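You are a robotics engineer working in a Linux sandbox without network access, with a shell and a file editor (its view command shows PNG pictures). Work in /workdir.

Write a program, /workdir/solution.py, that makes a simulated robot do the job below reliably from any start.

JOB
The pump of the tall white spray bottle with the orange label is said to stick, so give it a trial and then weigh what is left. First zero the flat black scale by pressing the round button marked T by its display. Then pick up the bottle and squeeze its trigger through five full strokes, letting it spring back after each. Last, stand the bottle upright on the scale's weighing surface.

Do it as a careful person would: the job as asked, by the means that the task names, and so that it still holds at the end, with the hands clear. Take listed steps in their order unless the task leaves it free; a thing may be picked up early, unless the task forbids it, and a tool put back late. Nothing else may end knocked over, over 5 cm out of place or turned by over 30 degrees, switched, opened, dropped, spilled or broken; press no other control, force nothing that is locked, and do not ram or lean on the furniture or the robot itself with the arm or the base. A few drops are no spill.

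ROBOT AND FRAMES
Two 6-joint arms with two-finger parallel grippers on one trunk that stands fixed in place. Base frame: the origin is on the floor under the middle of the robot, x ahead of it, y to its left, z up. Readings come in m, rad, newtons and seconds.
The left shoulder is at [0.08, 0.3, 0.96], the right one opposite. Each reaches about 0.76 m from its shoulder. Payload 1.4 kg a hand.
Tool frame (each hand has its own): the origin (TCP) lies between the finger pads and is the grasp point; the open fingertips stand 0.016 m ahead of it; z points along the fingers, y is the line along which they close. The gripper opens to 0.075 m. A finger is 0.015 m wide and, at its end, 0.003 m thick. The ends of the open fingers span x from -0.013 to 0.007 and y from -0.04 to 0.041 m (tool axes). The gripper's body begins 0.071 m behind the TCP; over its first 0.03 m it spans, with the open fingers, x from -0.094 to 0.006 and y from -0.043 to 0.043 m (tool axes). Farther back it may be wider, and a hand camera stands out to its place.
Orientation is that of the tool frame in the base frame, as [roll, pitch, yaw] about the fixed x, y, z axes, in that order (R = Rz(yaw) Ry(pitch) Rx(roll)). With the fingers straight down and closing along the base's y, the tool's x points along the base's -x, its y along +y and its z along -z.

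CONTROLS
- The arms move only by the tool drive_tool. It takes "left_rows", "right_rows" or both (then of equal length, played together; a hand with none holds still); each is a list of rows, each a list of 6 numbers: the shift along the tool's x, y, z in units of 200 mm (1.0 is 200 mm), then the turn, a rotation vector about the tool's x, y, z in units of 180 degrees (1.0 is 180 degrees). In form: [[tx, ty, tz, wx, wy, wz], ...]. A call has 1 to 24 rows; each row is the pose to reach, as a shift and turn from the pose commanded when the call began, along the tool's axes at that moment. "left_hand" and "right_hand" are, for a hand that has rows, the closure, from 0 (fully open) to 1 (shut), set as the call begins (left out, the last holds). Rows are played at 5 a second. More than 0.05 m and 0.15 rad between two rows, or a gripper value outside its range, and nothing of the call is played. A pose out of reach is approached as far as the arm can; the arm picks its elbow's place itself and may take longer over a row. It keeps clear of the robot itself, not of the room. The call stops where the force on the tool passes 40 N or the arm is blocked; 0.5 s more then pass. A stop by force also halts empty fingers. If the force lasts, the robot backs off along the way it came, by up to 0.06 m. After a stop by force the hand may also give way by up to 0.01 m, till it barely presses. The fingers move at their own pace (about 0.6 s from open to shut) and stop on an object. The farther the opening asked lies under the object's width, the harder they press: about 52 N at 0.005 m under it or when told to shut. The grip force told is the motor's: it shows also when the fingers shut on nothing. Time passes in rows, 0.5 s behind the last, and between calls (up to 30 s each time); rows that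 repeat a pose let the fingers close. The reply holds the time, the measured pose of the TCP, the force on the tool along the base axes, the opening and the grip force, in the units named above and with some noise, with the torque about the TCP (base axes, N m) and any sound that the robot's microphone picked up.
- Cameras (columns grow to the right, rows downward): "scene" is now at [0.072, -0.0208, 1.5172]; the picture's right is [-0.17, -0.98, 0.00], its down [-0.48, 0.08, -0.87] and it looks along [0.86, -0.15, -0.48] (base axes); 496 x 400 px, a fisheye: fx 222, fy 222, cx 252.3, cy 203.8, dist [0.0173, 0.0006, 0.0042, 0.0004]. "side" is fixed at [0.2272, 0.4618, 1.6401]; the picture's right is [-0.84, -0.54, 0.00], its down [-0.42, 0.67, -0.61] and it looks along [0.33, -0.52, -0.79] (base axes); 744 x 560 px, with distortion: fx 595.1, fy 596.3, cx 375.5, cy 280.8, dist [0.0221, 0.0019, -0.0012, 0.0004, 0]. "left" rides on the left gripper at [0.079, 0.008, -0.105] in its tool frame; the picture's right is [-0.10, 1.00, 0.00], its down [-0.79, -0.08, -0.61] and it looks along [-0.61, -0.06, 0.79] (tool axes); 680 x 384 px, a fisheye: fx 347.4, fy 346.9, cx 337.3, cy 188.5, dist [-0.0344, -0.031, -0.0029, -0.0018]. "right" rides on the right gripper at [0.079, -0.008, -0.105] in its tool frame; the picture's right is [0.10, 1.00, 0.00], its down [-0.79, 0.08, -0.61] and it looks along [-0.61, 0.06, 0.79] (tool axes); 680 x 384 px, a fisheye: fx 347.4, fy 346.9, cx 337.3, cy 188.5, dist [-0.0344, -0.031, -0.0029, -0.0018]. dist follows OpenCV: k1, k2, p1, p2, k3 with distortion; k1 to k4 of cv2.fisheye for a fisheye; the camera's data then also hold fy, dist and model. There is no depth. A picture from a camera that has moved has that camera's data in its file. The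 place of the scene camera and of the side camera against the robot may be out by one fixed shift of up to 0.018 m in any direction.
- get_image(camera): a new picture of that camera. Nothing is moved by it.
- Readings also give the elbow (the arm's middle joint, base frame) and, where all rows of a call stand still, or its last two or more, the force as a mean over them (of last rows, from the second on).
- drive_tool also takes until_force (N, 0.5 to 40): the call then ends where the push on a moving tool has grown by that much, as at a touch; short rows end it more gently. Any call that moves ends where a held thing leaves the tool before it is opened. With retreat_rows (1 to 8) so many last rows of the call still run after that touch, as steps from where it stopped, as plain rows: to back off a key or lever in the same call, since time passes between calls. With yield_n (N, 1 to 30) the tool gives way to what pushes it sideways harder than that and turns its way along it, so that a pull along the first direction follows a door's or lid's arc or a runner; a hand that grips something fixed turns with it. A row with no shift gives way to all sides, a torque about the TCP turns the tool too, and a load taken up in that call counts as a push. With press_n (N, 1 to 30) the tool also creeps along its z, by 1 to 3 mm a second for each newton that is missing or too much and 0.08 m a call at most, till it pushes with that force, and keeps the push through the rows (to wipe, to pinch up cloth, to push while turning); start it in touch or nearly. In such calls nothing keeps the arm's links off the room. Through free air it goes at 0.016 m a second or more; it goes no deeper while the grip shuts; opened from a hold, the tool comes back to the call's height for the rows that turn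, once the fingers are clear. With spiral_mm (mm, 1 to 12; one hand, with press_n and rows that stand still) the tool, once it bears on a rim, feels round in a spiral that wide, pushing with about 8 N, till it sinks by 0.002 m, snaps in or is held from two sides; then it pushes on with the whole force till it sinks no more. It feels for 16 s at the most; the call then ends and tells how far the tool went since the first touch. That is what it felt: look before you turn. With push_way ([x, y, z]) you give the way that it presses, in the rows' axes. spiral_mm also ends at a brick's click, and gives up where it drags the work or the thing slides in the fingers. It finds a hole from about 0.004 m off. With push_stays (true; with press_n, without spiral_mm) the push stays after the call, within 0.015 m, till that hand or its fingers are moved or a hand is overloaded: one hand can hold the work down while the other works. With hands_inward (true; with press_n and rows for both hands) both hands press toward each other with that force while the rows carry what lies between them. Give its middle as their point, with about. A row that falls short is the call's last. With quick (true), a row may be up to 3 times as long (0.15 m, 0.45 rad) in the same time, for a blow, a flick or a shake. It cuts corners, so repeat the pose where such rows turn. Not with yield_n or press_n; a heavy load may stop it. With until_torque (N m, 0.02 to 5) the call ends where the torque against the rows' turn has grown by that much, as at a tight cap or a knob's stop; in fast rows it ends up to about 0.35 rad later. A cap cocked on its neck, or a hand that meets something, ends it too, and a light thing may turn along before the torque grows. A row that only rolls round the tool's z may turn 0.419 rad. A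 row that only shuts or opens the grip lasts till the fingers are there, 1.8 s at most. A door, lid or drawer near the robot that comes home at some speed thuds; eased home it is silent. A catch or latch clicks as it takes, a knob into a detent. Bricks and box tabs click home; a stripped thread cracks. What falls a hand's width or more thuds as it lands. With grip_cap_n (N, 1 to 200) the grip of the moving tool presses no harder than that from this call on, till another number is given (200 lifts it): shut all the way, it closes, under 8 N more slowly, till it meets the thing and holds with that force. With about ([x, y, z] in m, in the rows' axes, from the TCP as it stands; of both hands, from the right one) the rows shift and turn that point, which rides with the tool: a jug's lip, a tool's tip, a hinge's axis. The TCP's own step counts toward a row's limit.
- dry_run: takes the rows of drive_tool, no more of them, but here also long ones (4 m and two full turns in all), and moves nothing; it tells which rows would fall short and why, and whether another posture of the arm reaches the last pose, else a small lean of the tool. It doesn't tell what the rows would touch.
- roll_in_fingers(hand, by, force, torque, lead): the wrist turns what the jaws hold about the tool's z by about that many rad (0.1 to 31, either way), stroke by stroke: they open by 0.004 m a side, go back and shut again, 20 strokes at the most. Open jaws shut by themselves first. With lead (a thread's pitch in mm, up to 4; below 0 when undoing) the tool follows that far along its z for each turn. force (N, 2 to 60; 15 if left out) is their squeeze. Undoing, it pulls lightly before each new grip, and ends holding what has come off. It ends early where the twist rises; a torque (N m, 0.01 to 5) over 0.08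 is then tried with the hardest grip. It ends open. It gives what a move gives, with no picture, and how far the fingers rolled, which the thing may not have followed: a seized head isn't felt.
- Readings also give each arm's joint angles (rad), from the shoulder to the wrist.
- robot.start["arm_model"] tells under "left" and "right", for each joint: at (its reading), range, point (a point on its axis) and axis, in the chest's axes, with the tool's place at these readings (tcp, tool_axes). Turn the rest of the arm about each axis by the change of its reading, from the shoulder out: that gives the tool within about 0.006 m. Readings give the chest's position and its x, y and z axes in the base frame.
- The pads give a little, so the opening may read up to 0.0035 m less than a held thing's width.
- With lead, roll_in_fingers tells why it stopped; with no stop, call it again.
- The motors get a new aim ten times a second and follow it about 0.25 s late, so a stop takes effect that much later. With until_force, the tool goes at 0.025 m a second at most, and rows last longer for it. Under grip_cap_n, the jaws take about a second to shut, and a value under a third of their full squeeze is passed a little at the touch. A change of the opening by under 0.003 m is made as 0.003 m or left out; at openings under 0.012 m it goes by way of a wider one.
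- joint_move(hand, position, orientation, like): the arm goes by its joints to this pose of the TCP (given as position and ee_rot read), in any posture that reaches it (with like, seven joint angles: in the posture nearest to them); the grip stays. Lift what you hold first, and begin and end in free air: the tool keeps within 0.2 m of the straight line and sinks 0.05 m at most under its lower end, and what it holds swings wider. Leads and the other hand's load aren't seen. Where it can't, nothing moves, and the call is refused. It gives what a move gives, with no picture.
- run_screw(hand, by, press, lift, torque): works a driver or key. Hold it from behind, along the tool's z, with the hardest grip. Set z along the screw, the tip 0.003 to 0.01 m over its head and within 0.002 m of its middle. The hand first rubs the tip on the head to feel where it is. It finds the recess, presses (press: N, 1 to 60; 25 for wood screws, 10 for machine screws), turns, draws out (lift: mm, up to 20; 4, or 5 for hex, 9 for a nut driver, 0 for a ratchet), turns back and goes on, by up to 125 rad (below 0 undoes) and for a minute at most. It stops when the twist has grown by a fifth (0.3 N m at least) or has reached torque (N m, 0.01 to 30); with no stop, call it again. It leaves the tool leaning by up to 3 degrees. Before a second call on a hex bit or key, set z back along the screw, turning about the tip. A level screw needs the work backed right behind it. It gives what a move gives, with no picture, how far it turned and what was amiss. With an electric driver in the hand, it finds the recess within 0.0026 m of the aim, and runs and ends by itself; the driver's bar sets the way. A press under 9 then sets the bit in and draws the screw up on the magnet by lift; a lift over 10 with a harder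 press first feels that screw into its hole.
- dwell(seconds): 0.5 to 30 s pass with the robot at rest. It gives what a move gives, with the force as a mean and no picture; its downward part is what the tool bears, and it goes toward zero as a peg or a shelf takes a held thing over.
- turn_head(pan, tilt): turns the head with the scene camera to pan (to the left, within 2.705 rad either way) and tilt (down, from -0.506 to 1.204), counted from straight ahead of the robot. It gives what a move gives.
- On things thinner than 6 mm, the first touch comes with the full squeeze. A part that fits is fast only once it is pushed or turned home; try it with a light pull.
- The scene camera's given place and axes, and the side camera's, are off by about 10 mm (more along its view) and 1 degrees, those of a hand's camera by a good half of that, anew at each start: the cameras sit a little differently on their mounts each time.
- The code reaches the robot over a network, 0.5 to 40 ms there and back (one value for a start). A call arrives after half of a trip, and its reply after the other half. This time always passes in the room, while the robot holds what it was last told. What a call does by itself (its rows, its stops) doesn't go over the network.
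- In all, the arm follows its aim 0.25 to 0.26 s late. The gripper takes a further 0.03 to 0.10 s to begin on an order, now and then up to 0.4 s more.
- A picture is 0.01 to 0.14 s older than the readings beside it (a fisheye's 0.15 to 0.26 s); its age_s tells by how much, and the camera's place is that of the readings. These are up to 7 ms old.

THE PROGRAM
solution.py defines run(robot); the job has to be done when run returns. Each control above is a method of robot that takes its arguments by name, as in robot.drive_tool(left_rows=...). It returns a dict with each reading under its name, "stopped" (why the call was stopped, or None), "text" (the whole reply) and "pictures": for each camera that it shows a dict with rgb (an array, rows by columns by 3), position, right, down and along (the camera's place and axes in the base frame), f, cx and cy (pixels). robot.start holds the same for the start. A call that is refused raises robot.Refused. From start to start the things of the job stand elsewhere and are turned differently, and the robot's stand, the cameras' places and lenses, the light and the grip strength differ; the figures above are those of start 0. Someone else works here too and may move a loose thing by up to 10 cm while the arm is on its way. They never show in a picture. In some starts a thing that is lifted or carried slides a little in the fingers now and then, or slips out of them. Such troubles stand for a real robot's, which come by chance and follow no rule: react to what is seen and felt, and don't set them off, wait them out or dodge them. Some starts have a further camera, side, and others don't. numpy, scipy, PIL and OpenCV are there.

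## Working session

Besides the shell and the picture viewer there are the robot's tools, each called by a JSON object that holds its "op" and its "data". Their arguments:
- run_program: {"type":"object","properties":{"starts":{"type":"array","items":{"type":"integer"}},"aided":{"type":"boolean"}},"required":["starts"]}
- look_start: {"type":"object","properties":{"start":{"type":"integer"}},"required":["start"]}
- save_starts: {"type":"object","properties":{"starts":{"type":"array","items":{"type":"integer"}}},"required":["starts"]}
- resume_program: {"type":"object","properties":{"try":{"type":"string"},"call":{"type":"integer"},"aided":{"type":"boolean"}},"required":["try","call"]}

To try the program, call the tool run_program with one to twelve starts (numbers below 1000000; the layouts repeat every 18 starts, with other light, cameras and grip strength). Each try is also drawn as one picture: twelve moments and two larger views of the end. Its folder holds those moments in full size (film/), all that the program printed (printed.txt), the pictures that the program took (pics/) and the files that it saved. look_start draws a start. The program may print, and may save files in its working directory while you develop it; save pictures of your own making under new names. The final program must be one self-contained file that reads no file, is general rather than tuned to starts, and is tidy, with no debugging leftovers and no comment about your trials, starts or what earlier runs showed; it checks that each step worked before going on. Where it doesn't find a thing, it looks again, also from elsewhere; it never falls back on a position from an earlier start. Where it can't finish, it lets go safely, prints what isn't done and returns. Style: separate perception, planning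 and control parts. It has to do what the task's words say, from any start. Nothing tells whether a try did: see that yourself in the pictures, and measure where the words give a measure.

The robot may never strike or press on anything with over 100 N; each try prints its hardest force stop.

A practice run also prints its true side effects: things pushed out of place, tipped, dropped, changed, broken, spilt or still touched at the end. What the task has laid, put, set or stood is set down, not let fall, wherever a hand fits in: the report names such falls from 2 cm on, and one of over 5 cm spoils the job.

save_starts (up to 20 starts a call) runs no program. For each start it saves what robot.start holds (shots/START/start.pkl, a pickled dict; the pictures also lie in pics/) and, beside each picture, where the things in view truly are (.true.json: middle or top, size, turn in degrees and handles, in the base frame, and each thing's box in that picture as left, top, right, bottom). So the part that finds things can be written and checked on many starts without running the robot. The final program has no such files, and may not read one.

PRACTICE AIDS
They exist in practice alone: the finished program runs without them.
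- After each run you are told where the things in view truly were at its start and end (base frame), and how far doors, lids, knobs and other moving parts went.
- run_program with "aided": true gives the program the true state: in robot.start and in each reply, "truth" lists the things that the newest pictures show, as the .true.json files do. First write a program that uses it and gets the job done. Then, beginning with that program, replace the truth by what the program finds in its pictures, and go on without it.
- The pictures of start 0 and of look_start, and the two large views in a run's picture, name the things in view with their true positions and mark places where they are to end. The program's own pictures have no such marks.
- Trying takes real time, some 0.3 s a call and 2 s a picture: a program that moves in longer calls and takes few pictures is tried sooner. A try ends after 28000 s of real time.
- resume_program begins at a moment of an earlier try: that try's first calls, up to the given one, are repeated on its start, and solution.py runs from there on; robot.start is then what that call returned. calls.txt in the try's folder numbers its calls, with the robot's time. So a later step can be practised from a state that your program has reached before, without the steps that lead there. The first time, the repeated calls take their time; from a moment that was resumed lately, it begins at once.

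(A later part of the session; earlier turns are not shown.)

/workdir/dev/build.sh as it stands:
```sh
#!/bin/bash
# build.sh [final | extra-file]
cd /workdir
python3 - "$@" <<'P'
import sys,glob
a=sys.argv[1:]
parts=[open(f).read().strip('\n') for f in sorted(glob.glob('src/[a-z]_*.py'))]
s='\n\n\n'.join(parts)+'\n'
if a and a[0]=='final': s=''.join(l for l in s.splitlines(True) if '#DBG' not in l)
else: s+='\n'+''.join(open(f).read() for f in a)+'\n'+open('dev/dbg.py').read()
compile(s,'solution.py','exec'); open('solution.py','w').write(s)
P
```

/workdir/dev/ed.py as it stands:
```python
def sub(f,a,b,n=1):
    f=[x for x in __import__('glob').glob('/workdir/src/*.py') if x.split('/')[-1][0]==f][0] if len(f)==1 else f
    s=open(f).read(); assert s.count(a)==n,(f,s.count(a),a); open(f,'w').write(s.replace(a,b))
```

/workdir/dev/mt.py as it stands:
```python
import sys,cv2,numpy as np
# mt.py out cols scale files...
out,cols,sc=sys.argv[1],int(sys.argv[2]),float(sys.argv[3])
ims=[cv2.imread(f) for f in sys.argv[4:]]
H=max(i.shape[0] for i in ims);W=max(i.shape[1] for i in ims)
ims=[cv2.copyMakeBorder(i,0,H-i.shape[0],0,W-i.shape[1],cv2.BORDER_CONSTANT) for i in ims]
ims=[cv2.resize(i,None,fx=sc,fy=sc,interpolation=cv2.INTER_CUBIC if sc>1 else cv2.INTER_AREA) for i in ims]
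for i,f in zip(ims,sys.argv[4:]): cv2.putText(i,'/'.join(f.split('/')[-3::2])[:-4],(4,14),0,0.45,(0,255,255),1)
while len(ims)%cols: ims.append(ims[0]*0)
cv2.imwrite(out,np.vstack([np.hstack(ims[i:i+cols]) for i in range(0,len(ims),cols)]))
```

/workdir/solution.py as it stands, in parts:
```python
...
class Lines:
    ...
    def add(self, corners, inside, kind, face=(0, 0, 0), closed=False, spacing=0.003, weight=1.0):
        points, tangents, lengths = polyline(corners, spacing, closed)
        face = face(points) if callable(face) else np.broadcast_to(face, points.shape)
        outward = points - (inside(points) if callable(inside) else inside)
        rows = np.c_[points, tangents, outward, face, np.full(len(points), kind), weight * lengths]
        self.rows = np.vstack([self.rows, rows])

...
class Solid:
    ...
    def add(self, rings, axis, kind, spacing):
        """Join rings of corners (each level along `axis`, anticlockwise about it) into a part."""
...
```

```bash
cd /workdir && cat src/c_models.py | cut -c1-160; cat src/d_things.py
```

```text
# ======================================================================== perception: models

class FingerModel(Lines):
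    """Outline of the two open fingers, in the tool frame."""
    OUTER = np.array([[6.5, 2.8, 15], [6.5, 7.3, -10.5], [6.5, 24, -50.8]]) / 1000
    INNER = np.array([[-8.3, 0, 14], [-31.3, 1, -12], [-49.2, 2, -34]]) / 1000
    END = np.array([[6.5, 0.3, 16], [6.5, 2, 16]]) / 1000

    def __init__(self, opening, camera):
        super().__init__()
        self.pivot = camera
        for side in (-1, 1):
            for corners, outward, weight in ((self.OUTER, (0, side, 0), 1), (self.INNER, (0, -side, 0), 1),
                                             (self.END, UP, 4)):
                self.add((corners + [0, opening / 2, 0]) * [1, side, 1], lambda p: p - outward, DARK,
                         spacing=0.003 / weight, weight=weight)


def calibrate_mount(picture, nominal, opening):
    """Fit of a hand camera's true place in its tool frame, from the fingers that it sees."""
    view = View(picture)
    view.pose = nominal
    model = FingerModel(opening, nominal[:3, 3])
    fits = [fit_outline([view], model, slide_outline(view, model, pose(nominal[:3, 2] * depth), 40),
                        [0.006] * 3 + [rad(0.6)] * 3, np.eye(4), (12, 8, 5, 3, 2, 2))
            for depth in (-0.008, 0.0, 0.008)]
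    best = max(fits, key=lambda f: f.match)
    return Fit(inverse(best.pose) @ nominal, best.match)


def hide_gripper(view, tool, opening):
    """Leave the camera's own gripper out of a hand view."""
    for side in (-1, 1):
        finger = np.vstack([FingerModel.OUTER, FingerModel.INNER, [[0.0065, 0.024, -0.07], [-0.06, 0.002, -0.05]]])
        view.hide(apply(tool, (finger + [0, opening / 2, 0]) * [1, side, 1]))
    view.hide(apply(tool, [[x, y, z] for x, z in ((0.0065, -0.059), (-0.04, -0.07), (0.0065, -0.09))
                           for y in np.linspace(-0.06, 0.06, 5)]))


class Solid:
    """Lofted parts, whose outline depends on where they are seen from."""
    CELL = 0.001
    STEPS = np.r_[0:30:2.5, 30:90:4, 90:200:8].astype(np.float32)     # cells along a ray

    def __init__(self, low, high):
        self.low = np.array(low)
        self.cells = np.zeros(np.ceil((high - self.low) / self.CELL).astype(int), np.uint8)
        self.rows = np.zeros((0, 13))

    def add(self, rings, axis, kind, spacing):
        """Join rings of corners (each level along `axis`, anticlockwise about it) into a part."""
        ahead = np.roll(rings, -1, 1)
        sides = unit(np.cross(ahead[:-1] - rings[1:], ahead[1:] - rings[:-1]))
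        cap = np.zeros_like(rings[:1])
        cap[..., axis] = 1
        faces = np.concatenate([-cap, sides, cap])
        edges = np.vstack([np.concatenate([rings, ahead, faces[:-1], faces[1:]], 2).reshape(-1, 12),
                           np.concatenate([rings[:-1], rings[1:], np.roll(sides, 1, 1), sides], 2).reshape(-1, 12)])
        run = edges[:, 3:6] - edges[:, :3]
        counts = np.maximum(1, np.round(np.linalg.norm(run, axis=1) / spacing)).astype(int)
        along = np.concatenate([(np.arange(n) + 0.5) / n for n in counts])[:, None]
        edges, run, step = (np.repeat(a, counts, 0) for a in (edges, run, run / counts[:, None]))
        self.rows = np.vstack([self.rows, np.c_[edges[:, :3] + along * run, step, edges[:, 6:],
                                                np.full(len(edges), kind)]])
        grid = (rings - self.low) / self.CELL
        levels, others = grid[:, 0, axis], [a for a in (2, 1, 0) if a != axis]
        slices = np.moveaxis(self.cells, axis, 0)
        for level in range(int(np.ceil(levels[0])), int(levels[-1]) + 1):
            at = np.interp(level, levels, np.arange(len(levels)))
            below = min(int(at), len(levels) - 2)
            ring = grid[below] + (at - below) * (grid[below + 1] - grid[below])
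            slices[level] = cv2.fillPoly(slices[level].copy(), [np.round(ring[:, others]).astype(np.int32)], kind)

    def first_met(self, points, ways):
        """The kind of part that a ray from each point meets first (0 for none)."""
        starts = ((points - self.low) / self.CELL + 0.5).astype(np.float32)
        met = self.cells[tuple(np.clip((starts[:, i, None] + ways[:, i, None].astype(np.float32) * self.STEPS)
                                       .astype(np.int16), 0, size - 1) for i, size in enumerate(self.cells.shape))]
        return met[np.arange(len(met)), np.argmax(met > 0, 1)]

    def outline(self, eye):
        sight = unit(eye - self.rows[:, :3])
        first, second = (np.sum(sight * self.rows[:, i:i + 3], 1, keepdims=True) for i in (6, 9))
        rim = (first * second < 0)[:, 0]
        rows, sight = self.rows[rim], sight[rim]
        normals = unit(rows[:, 6:9] * abs(second[rim]) + rows[:, 9:12] * abs(first[rim]))
        lengths = np.linalg.norm(np.cross(rows[:, 3:6], sight), axis=1)
        kinds, beside = rows[:, 12].astype(int), rows[:, :3] + 0.0018 * normals
        behind = self.first_met(beside, -sight)
        normals[behind == ORANGE] *= -1
        shows = (self.first_met(beside, sight) == 0) & (behind != kinds)
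        kinds[behind == ORANGE] = ORANGE
        return rows[shows, :3], normals[shows], kinds[shows], lengths[shows]


def oval(length, width, z, angles, power=2.0):
    """Points of a level oval, given in mm; a greater power makes it squarer."""
    cos, sin = np.cos(angles), np.sin(angles)
    return np.c_[length * np.sign(cos) * abs(cos) ** (2 / power), width * np.sign(sin) * abs(sin) ** (2 / power),
                 np.full(len(cos), z)] / 1000


def oval_rings(sections, corners):
    angles = (np.arange(corners) + 0.5) * 2 * np.pi / corners
    return np.array([oval(length, width, z, angles, power) for z, length, width, power in sections])


def plate_rings(profile, half_width):
    """Two rings from a side profile (x, z; clockwise), given in mm."""
    return np.array([[(x, y, z) for x, z in profile] for y in (-half_width, half_width)]) / 1000


class BottleModel:
    """The spray bottle: origin under its foot, x along the nozzle, z up. Shapes are in mm."""
    BODY = [(0, 48.7, 24.7, 2.6), (4, 51.4, 27.4, 2.6), (12, 52.1, 29, 2.6), (50, 53, 29, 2.6), (90, 52.6, 29, 2.6),
            (104, 51.9, 28.3, 2.6), (116, 47.9, 26.2, 2.4), (128, 41.3, 22.6, 2.2), (140, 35, 20, 2),
            (152, 28.6, 20.4, 2), (164, 22.1, 19.8, 2), (174, 16.7, 16.8, 2), (184, 13.6, 13.8, 2),
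            (196, 13.4, 13.5, 2), (212, 13.6, 13.5, 2)]
    COLLAR = [(208.4, 16.1, 16.1, 2), (226.6, 16.1, 16.1, 2)]
    STEM = [(226.6, 10.3, 10.3, 2), (241, 10.3, 10.3, 2)]
    TRIGGER = [(31, 245.3), (39.3, 247.4), (46.3, 220.8), (43.3, 201.8), (38.6, 201.4), (39.2, 222.9)]
    NOZZLE = [(42.1, 252.4), (42.1, 266.9), (57.1, 266.9), (57.1, 252.4)]
    HEAD = [(-39.2, 230.5), (-31.9, 258.1), (-28, 263.7), (-21.7, 266.6), (42.6, 270), (43.6, 249.5), (11.8, 239.3),
            (-15.6, 237.6), (-32.9, 226.1)]
    LABELS = [(1, 48.8, 14.5, 100.9), (-1, 45, 16.4, 87.5)]
    HINGE, BLADE = np.array([35.5, 0, 248]) / 1000, np.linspace((42.5, 0, 219), (41, 0, 204), 10) / 1000
    name, pivot = "bottle", np.array([0, 0, 0.2])
    sigma, least_match, good_match = [0.025, 0.025, 0.025, rad(4), rad(4), rad(10)], 0.25, 0.35

    def __init__(self):
        self.solid = Solid((-0.06, -0.034, -0.003), (0.065, 0.034, 0.276))
        self.solid.add(oval_rings(self.BODY, 28), 2, WHITE, 0.004)
        self.solid.add(oval_rings(self.COLLAR, 20), 2, ORANGE, 0.002)
        self.solid.add(oval_rings(self.STEM, 16), 2, ORANGE, 0.002)
        self.solid.add(plate_rings(self.TRIGGER, 6.1), 1, ORANGE, 0.002)
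        self.solid.add(plate_rings(self.NOZZLE, 7.1), 1, ORANGE, 0.002)
        self.solid.add(plate_rings(self.HEAD, 10.9), 1, WHITE, 0.0025)
        filled = self.solid.low + Solid.CELL * 5 * np.argwhere(self.solid.cells[::5, ::5, ::5])
        self.top = filled[filled[:, 2] > 0.19]
        self.lines = Lines()
        _, length, width, power = self.BODY[3]
        spread = np.array([length / 1000, width / 1000, np.inf]) ** power
        for side, half, low, high in self.LABELS:
            x = np.linspace(-half, half, 19)
            y = side * width * (1 - abs(x / length) ** power) ** (1 / power)
            frame = np.vstack([np.c_[x, y, np.full(19, low)], np.c_[x, y, np.full(19, high)][::-1]]) / 1000
            self.lines.add(frame, lambda p: p * [0, 1, 0] + 0.05 * UP, ORANGE, closed=True, spacing=0.005,
                           face=lambda p: unit(np.sign(p) * abs(p) ** (power - 1) / spread))
        z, radius = self.COLLAR[0][:2]
        self.lines.add(oval(radius, radius, z, np.arange(24) * np.pi / 12), lambda p: p + UP, ORANGE,
                       face=lambda p: unit(p * [1, 1, 0]), closed=True, spacing=0.005)

    def colouring(self, view, T):
        """How well (0 to 1) a view shows the bottle's top orange and white where it would be so at this pose."""
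        sight = unit(apply(inverse(T), view.pose[:3, 3]) - self.top)
        kinds = self.solid.first_met(self.top + 0.06 * sight, -sight)
        pixels = view.project(apply(T, self.top))
        shows = view.sample(view.free, pixels) > 0.99
        agrees = (view.sample(view.warmth, pixels) > 0.4) == (kinds == ORANGE)
        return ramp(agrees[shows].mean(), 0.45, 0.8) if shows.sum() > 40 else 1.0

    def surface(self, T):
        """Points all over the bottle at a pose."""
        return apply(T, self.solid.rows[::20, :3])

    def outline(self, eye):
        printed = self.lines.outline(eye)
        sight = unit(eye - printed[0])
        shows = self.solid.first_met(printed[0] + 0.004 * sight + 0.002 * unit(printed[0] * [1, 1, 0]), sight) == 0
        return tuple(np.concatenate([a, b[shows]]) for a, b in zip(self.solid.outline(eye), printed))


class ScaleModel(Lines):
    """The scale: origin in the middle of its top, x away from the display, z up."""
    HALF, CORNER, PLATE, HEIGHT = np.array([0.110, 0.085]), 0.019, 0.0047, 0.018
    DISPLAY = np.array([[-99, -30.5, 1], [-74.2, -30.5, 1], [-74.2, 30.5, 1], [-99, 30.5, 1]]) / 1000
    BUTTON, BUTTON_RADIUS = np.array([-0.086, -0.055, 0.003]), 0.008
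    PAN, PAN_HALF = np.array([0.018, 0, 0]), np.array([0.070, 0.073])
    name, pivot = "scale", BUTTON
    sigma, least_match, good_match = [0.025, 0.025, 0.025, rad(4), rad(4), rad(4)], 0.5, 0.7

    def __init__(self):
        super().__init__()
        angles = (np.arange(4)[:, None] + np.linspace(0.001, 0.999, 5)).ravel() * np.pi / 2
        ways = np.c_[np.cos(angles), np.sin(angles)]
        self.rim = np.c_[np.sign(ways) * (self.HALF - self.CORNER) + self.CORNER * ways, np.zeros(len(ways))]

        def core(p):
            return np.clip(p, np.r_[self.CORNER - self.HALF, -1], np.r_[self.HALF - self.CORNER, 1])

        self.add(self.rim, lambda p: core(p) - 0.01 * UP, DARK, lambda p: unit(core(p) - p) + 0.2 * UP, True)
        self.add(self.rim - self.PLATE * UP, lambda p: core(p) + 0.01 * UP, DARK, lambda p: unit(p - core(p)), True)
        self.add(self.DISPLAY, self.DISPLAY.mean(0), LIGHT, UP, True, spacing=0.0015, weight=3)

    @staticmethod
    def colouring(view, T):
        """The scale is told by its outline alone."""
        return 1.0


BOTTLE, SCALE = BottleModel(), ScaleModel()
```

```bash
cd /workdir && cat src/e_search.py | sed -n 1,110p; rm -f v/a.png; python3 dev/mt.py v/a.png 2 0.9 runs/030_start504/fit_040_bottle.jpg runs/030_start504/fit_043_bottle.jpg runs/030_start13/fit_039_bottle.jpg runs/030_start13/fit_042_bottle.jpg
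```

```text
# ======================================================================== perception: finding and checking things

def best_fit(view, model, guess, slack, turns=(0.0,)):
    """The fit of a thing that ought to be within about `slack` of a guess, perhaps turned about its z by one of
    `turns`. It is sought from starts that are strewn ever wider, until its outline matches well, and failing that
    close around the best one."""
    sight = apply(guess, model.pivot) - view.pose[:3, 3]
    reach = int(np.clip(slack * view.focal[0] / np.linalg.norm(sight), 8, 50))
    whole = 0.75 * outline_in(view, model, guess)[4].sum()
    tries = len(turns) * int(4 + 400 * slack)
    jolts = np.random.default_rng(0).normal(size=(4 * tries, 6)) * np.repeat([slack, rad(2) + slack], 3)
    best = Fit(guess)
    for count, jolt in enumerate(jolts):
        prior = guess @ upright((0, 0, 0), turns[count % len(turns)])
        start = prior @ pose(model.pivot) @ untwist(jolt * np.sqrt(count / len(jolts))) @ pose(-model.pivot)
        start = slide_outline(view, model, start, reach) if count else start
        fit = fit_outline([view], model, start, model.sigma, prior, (12, 8, 5, 3, 2, 2) if count % 2 else (5, 3, 2, 2))
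        fit.match = min(fit.match, fit.support / (whole + 1)) * model.colouring(view, fit.pose)
        best = max(best, fit, key=lambda fit: fit.match)
        if count >= tries and best.match > model.good_match:
            return best
    return max(best, best_fit(view, model, best.pose, 0.01), key=lambda fit: fit.match) if slack > 0.02 else best


def recognise(view, model, guess, slack, turns=(0.0,)):
    """The pose of a thing near a guess. A weaker match will do if it bears the guess out."""
    best = best_fit(view, model, guess, slack, turns)
    shot(view, model, best, model.name)  #DBG
    as_guessed = np.linalg.norm(apply(best.pose, model.pivot) - apply(guess, model.pivot)) < 0.008
    if best.match < model.least_match * (0.7 if as_guessed else 1):
        raise Setback(f"the {model.name} is not where it was expected")
    return best.pose


def displacement(model, seen, expected):
    """How far, seen from above, a thing lies from where it was expected."""
    return (apply(seen, model.pivot) - apply(expected, model.pivot))[:2]


def level_grid(height, step):
    """Points of a level plane over the room that the arms work in."""
    x, y = np.meshgrid(np.arange(0.3, 1.0, step), np.arange(-0.6, 0.6, step), indexing="ij")
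    return np.stack([x, y, np.full_like(x, height)], -1)


def peaks(score, count, apart):
    """Indices of the highest local maxima of a map."""
    tops = np.argwhere(score >= cv2.dilate(score.astype(np.float32), np.ones((apart, apart))) - 1e-6)
    return tops[np.argsort(-score[tuple(tops.T)])[:count]]


def distinct(view, model, fits):
    """The best fit at each place, best first. One that lies mostly out of sight counts for less."""
    for fit in fits:
        whole = 0.7 * view.focal[0] / np.linalg.norm(apply(fit.pose, model.pivot) - view.pose[:3, 3])
        fit.match = min(fit.match, fit.support / whole)
    places = []
    for fit in sorted(fits, key=lambda fit: -fit.match):
        if all(np.linalg.norm(fit.pose[:3, 3] - other.pose[:3, 3]) > 0.06 for other in places):
            places.append(fit)
    return places


def search_scale(view, heights):
    """Best fit of the scale anywhere in a view, with its top near one of these heights."""
    step, half = 0.005, 32
    spots = np.stack(np.meshgrid(*[np.arange(-half, half + 1) * step] * 2, indexing="ij"), -1)
    headings, sigma = rad(np.arange(-180, 180, 10)), [0.03, 0.03, 0.03, rad(1), rad(1), rad(10)]
    fits = []
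    for height in heights:
        grid = level_grid(height, step)
        pixels = view.project(grid)
        shows, plan = view.sample(view.free, pixels) > 0.99, view.sample(view.light, pixels)
        plan = np.where(shows, plan, np.median(plan[shows]))
        scores = []
        for heading in headings:
            local = spots @ turn(UP * heading)[:2, :2]
            dark = np.all(abs(local) < SCALE.HALF, -1)
            around = np.all(abs(local) < SCALE.HALF + 0.02, -1) & ~dark
            display = np.all((local > SCALE.DISPLAY[0, :2]) & (local < SCALE.DISPLAY[2, :2]), -1)
            dark &= ~display
            kernel = 0.7 * around / around.sum() + 0.3 * display / display.sum() - dark / dark.sum()
            scores.append(cv2.filter2D(plan, -1, kernel.astype(np.float32)))
        scores = np.array(scores)
        for i, j in peaks(scores.max(0), 6, 15):
            for heading in headings[np.argsort(-scores[:, i, j])[:3]]:
                fits += [fit_outline([view], SCALE, upright(grid[i, j], heading + flip), sigma, None, (6, 4, 3, 2, 2))
                         for flip in (0, np.pi)]
    fits = distinct(view, SCALE, fits)
    if fits[0].match < SCALE.least_match:
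        fits = distinct(view, SCALE, [best_fit(view, SCALE, fit.pose, 0.04, (0, np.pi)) for fit in fits[:4]])
    return fits[0]


def edge_maps(view, kinds, sectors):
    """For each kind of edge and each way outward: how well such an edge fits at or beside each pixel."""
    rows, columns = view.light.shape
    pixels = np.indices((columns, rows)).T.reshape(-1, 2).astype(np.float32)
    maps = np.zeros((max(kinds) + 1, sectors, rows, columns), np.float32)
    for sector in range(sectors):
        angle = 2 * np.pi * sector / sectors
        normals = np.broadcast_to(np.float32([np.cos(angle), np.sin(angle)]), pixels.shape)
        for kind in kinds:
            strength = np.concatenate([view.edge_strength(part, normals[:len(part)], np.full(len(part), kind), 0)[0]
                                       for part in np.array_split(pixels, 10)])
            maps[kind, sector] = strength.reshape(rows, columns)
    return maps


def search_bottle(view, height):
```

View /workdir/v/a.png

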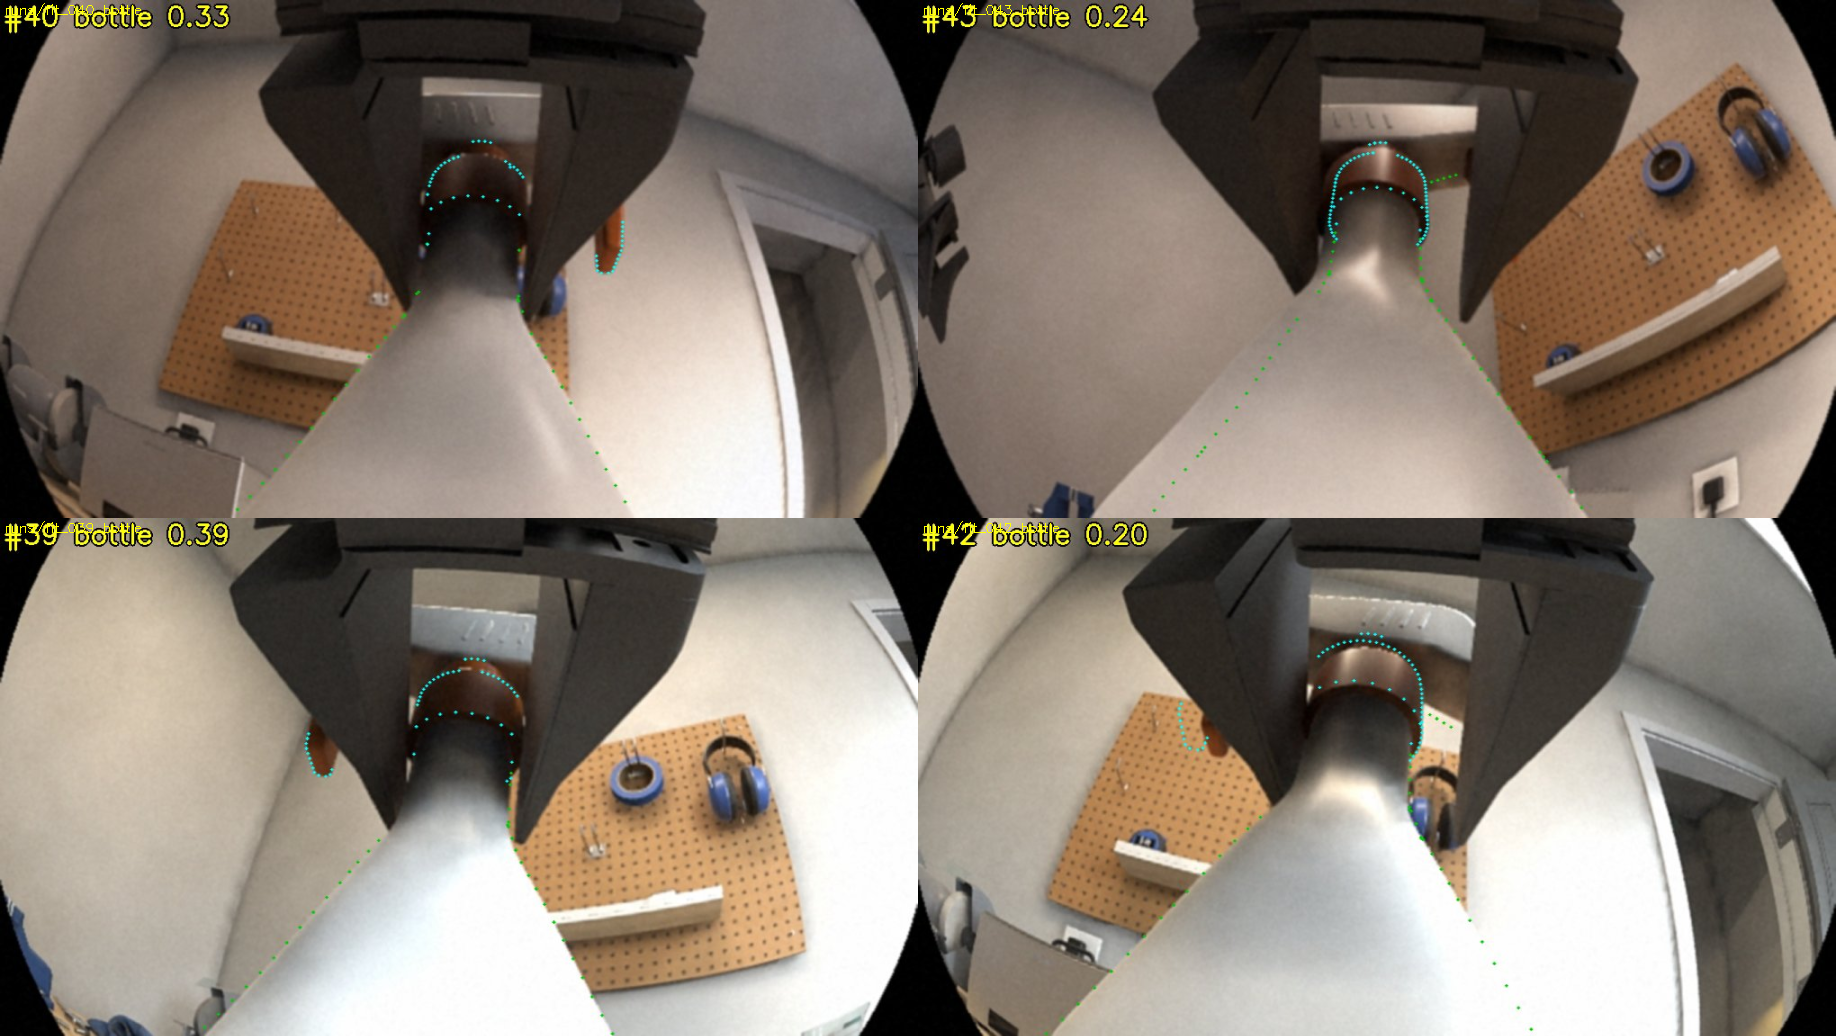

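```bash
cd /workdir && cp -r src dev/src_ctx7 && dev/build.sh final && wc -l solution.py && awk 'length>120 {print FILENAME": "FNR}' solution.py; grep -nE 'DBG|\blog\(|shot\(|_target|_truth|open\(|pickle|truth|\bmm\(|\bdg\(' solution.py; python3 - <<'P'
import ast,re
s=open('solution.py').read(); t=ast.parse(s)
names=set()
for n in ast.walk(t):
    if isinstance(n,(ast.FunctionDef,ast.ClassDef)): names.add(n.name)
    if isinstance(n,ast.Name) and isinstance(n.ctx,ast.Store): names.add(n.id)
    if isinstance(n,ast.Attribute) and isinstance(n.ctx,ast.Store): names.add(n.attr)
    if isinstance(n,ast.alias): names.add(n.asname or n.name)
    if isinstance(n,ast.arg): names.add(n.arg)
print([n for n in names if len(re.findall(r'\b'+re.escape(n)+r'\b',s))<2])
P
cat src/a_geom.py; sed -n 110,200p src/e_search.py | grep -v DBG; grep -n '#' solution.py | grep -v '====' 
```

```text
1465 solution.py
108:        logs = np.log(self.rgb + 12)
['BUTTON_RADIUS']
"""Zero the scale, pump the spray bottle's trigger five times, and stand the bottle on the scale.

Perception fits outline models of the bottle and the scale to the pictures: the head's camera finds them, and a
hand's camera places them against that hand. Planning picks arms, grasps and places by the arms' reach. Control
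moves the soft arms and holds the bottle. The job looks at the bench before each step, and takes a step again if its
check fails. Poses are 4 x 4 matrices; units are m, rad and N.
"""
from itertools import product

import cv2
import numpy as np
from scipy.spatial.transform import Rotation

rad = np.radians
UP = np.array([0.0, 0.0, 1.0])


class Setback(Exception):
    """A step did not work out; it may be tried again."""


# ======================================================================== geometry

def pose(position=(0, 0, 0), axes=np.eye(3)):
    T = np.eye(4)
    T[:3, :3], T[:3, 3] = axes, position
    return T


def inverse(T):
    return pose(-T[:3, :3].T @ T[:3, 3], T[:3, :3].T)


def apply(T, points):
    return np.asarray(points, float) @ T[:3, :3].T + T[:3, 3]


def turn(vector):
    return Rotation.from_rotvec(vector).as_matrix()


def turn_vector(axes):
    return Rotation.from_matrix(axes).as_rotvec()


def twist(T):
    """A pose as six numbers: shift, then rotation vector."""
    return np.r_[T[:3, 3], turn_vector(T[:3, :3])]


def untwist(d):
    return pose(d[:3], turn(d[3:]))


def shifted(T, shift):
    return pose(T[:3, 3] + shift, T[:3, :3])


def upright(position, heading):
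    return pose(position, turn(UP * heading))


def heading_of(vector):
    return np.arctan2(vector[1], vector[0])


def levelled(T):
    return upright(T[:3, 3], heading_of(T[:3, 0]))


def tilt_of(T):
    return np.arccos(np.clip(T[2, 2], -1, 1))


def wrap(angle):
    return (angle + np.pi) % (2 * np.pi) - np.pi


def unit(v):
    return v / (np.linalg.norm(v, axis=-1, keepdims=True) + 1e-12)


def hand_axes(heading, pitch):
    """Tool axes with the fingers along a heading, pitched down, and closing level."""
    z = np.array([np.cos(heading) * np.cos(pitch), np.sin(heading) * np.cos(pitch), -np.sin(pitch)])
    y = np.array([-np.sin(heading), np.cos(heading), 0.0])
    return np.c_[np.cross(y, z), y, z]


def search_bottle(view, height):
    """Likely places of the bottle in a view, best first, standing on a top of this height."""
    sectors, cell = 12, 0.1
    maps = edge_maps(view, (ORANGE, WHITE), sectors)
    maps[ORANGE] *= 2
    maps[WHITE] -= 0.6 * np.roll(maps[WHITE], sectors // 4, 0)
    maps[0] = -maps[WHITE].max(0) - 2 * ramp(view.warmth, 0.25, 0.5)
    blank = np.array([(0, 0, z) for z in np.linspace(0.115, 0.17, 12)])
    shifts = np.mgrid[-cell / 2:cell / 2:0.004, -cell / 2:cell / 2:0.004, 0:1].reshape(3, -1).T
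    seeds = []
    for centre in level_grid(height, cell).reshape(-1, 3) + [cell / 2, cell / 2, 0]:
        for heading in rad(np.arange(0, 360, 30)):
            T = upright(centre, heading)
            points, pixels, across, kinds, lengths = outline_in(view, BOTTLE, T)
            if lengths.sum() < 60:
                continue
            pick = np.searchsorted(np.cumsum(lengths), (np.arange(80) + 0.5) / 80 * lengths.sum())
            sector = np.round(heading_of(across[pick].T) * sectors / (2 * np.pi)).astype(int) % sectors
            kinds, sector = (np.pad(a, (0, len(blank))) for a in (kinds[pick], sector))
            points = apply(T, np.vstack([points[pick], blank]))
            pixels = view.project(points)
            slopes = np.array([view.project(points + 0.01 * way) - pixels for way in np.eye(3)]) / 0.01
            moved = np.round(pixels + np.tensordot(shifts, slopes, 1)).astype(int)
            score = maps[kinds, sector, np.clip(moved[..., 1], 0, maps.shape[2] - 1),
                         np.clip(moved[..., 0], 0, maps.shape[3] - 1)].mean(1)
            seeds.append((score.max(), shifted(T, shifts[np.argmax(score)])))
    seeds.sort(key=lambda seed: -seed[0])
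    sigma = [0.015, 0.015, 0.008, rad(1), rad(1), rad(20)]
    return distinct(view, BOTTLE, [fit_outline([view], BOTTLE, T, sigma, None, (3, 3, 2, 2, 2)) for _, T in seeds[:60]])


def on_its_base(view, scale, bottle):
    """A bottle that was sought on the bench, moved along the line of sight if it stands on the scale instead."""
    sight = apply(bottle, BOTTLE.pivot) - view.pose[:3, 3]
    raised = shifted(bottle, sight / sight[2] * (scale - bottle)[2, 3])
    return raised if np.all(abs(inverse(scale) @ raised)[:2, 3] < SCALE.HALF) else bottle


def free_spots(view, scale, bottle, front):
    """Points on the near part of the bench, which begins at x = `front`, and the room around each: how far the
    picture shows bare top, or the bottle."""
    step = 0.005
    grid = level_grid(scale[2, 3] - SCALE.HEIGHT, step)
    pixels = view.project(grid)
    light, warmth, shows = (view.sample(image, pixels) for image in (view.light, view.warmth, view.free))
    beyond = np.max(abs(apply(inverse(scale), grid)[..., :2]) - SCALE.HALF, -1)
    beside = (beyond > 0.015) & (beyond < 0.06) & (shows > 0.99)
    rough = abs(light - cv2.medianBlur(np.clip(light * 40, 0, 255).astype(np.uint8), 15) / 40)
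    bare = ((abs(warmth - np.median(warmth[beside])) < 0.25) & (abs(light - np.median(light[beside])) < 0.55)
            & (rough < 0.16) & (shows > 0.99))
    view.hide(BOTTLE.surface(bottle), 3)
    hidden = (view.sample(view.free, pixels) < 0.99) & (shows > 0.99)
    blocked = cv2.morphologyEx((~(bare | hidden)).astype(np.uint8), cv2.MORPH_OPEN, np.ones((2, 2), np.uint8))
    blocked[grid[..., 0] < front + 0.015] = 0
    blocked[(beyond < 0.005) | (grid[..., 0] < front - 0.01)] = 1
    room = cv2.distanceTransform(1 - blocked, cv2.DIST_L2, 5) * step
    near = (room > 0) & (grid[..., 0] < max(front + 0.11, bottle[0, 3] + 0.01))
    if not near.any():
        raise Setback("no free place shows on the bench")
    return grid[near], room[near]


def trigger_pull(view, bottle):
    """The angle by which the trigger is pulled in from its rest."""
    angles = rad(np.arange(-8, 29))
    blades = BOTTLE.HINGE + (BOTTLE.BLADE - BOTTLE.HINGE) @ turn(-np.outer(angles, [0, 1, 0]))
    warmth = view.sample(view.warmth, view.project(apply(bottle, blades))).mean(1)
    return np.average(angles, weights=warmth >= warmth.max() - 0.2 * np.ptp(warmth))


def stands_on_pan(scale, bottle):
    """Whether the bottle is upright with all of its foot on the weighing surface."""
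    on_scale = inverse(scale) @ bottle
    foot = apply(on_scale, oval_rings(BOTTLE.BODY[:1], 16)[0]) - SCALE.PAN
    return tilt_of(on_scale) < rad(10) and np.all(abs(foot) < [*SCALE.PAN_HALF, 0.03])


def shows_mark(view, scale):
    """Whether the white T shows on the button of a scale at this pose."""
    spots = np.mgrid[-0.007:0.0071:0.0005, -0.007:0.0071:0.0005, 0:1].reshape(3, -1).T
    light = view.sample(view.light, view.project(apply(scale, SCALE.BUTTON + spots)))
    middle = np.linalg.norm(spots, axis=1) < 0.004
    return light[middle].max() - np.percentile(light, 30) > 0.4
92:DARK, LIGHT, ORANGE, WHITE = 1, 2, 3, 4     # what lies on the inner side of an outline
225:    support = min(matched.sum(), 12 * matched[kinds != WHITE].sum())     # white edges alone could be anything
322:    STEPS = np.r_[0:30:2.5, 30:90:4, 90:200:8].astype(np.float32)     # cells along a ray
681:    STIFFNESS = np.array([80, 80, 80, 10, 10, 10])      # N m per rad
682:    STICKING = 0.035                                    # rad that an aim can change by before its joint follows
746:# Balls that cover a hand with shut fingers: x, y, z in the tool frame, and radius.
787:# By how many steps of 10 degrees a grasp may be askew. At the collar, the head's rear end is in the way on one side.
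956:    FREE, CAREFUL = (0.04, 0.13), (0.02, 0.08)     # longest step of a row: m, rad
1103:        if not self.aim_known:      # a stop has reset the command; an arm that is free stands where that is
1114:    LIFTING_SQUEEZE = 26    # enough to carry the bottle, with little flick if it slips out
1119:        self.base = None    # while the bottle is lifted: the nearest place where it can be stood
1214:    LEVELS = np.array([0.18, 0.1, 0.02])    # how far below the shoulders the scale is sought
1221:        self.setbacks = self.vain_surveys = 0      # in a row
```

```bash
cd /workdir && cat > /tmp/e2.py <<'P'
exec(open('dev/ed.py').read())
sub('d' if 'BUTTON_RADIUS' in open('src/d_things.py').read() else 'c','BUTTON, BUTTON_RADIUS = np.array([-0.086, -0.055, 0.003]), 0.008','BUTTON = np.array([-0.086, -0.055, 0.003])')
sub('g','# enough to carry the bottle, with little flick if it slips out','# enough to carry the bottle by its head')
P
grep -n BUTTON_RADIUS dev/dbg.py src/*.py; python3 /tmp/e2.py && dev/build.sh final && python3 -c "import solution; print('ok')" && md5sum solution.py && cp solution.py dev/final_v1.py; rm -rf __pycache__
```

```text
src/d_things.py:138:    BUTTON, BUTTON_RADIUS = np.array([-0.086, -0.055, 0.003]), 0.008
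ok
2a1471c563c02fc66604f7a0313ba644  solution.py
```

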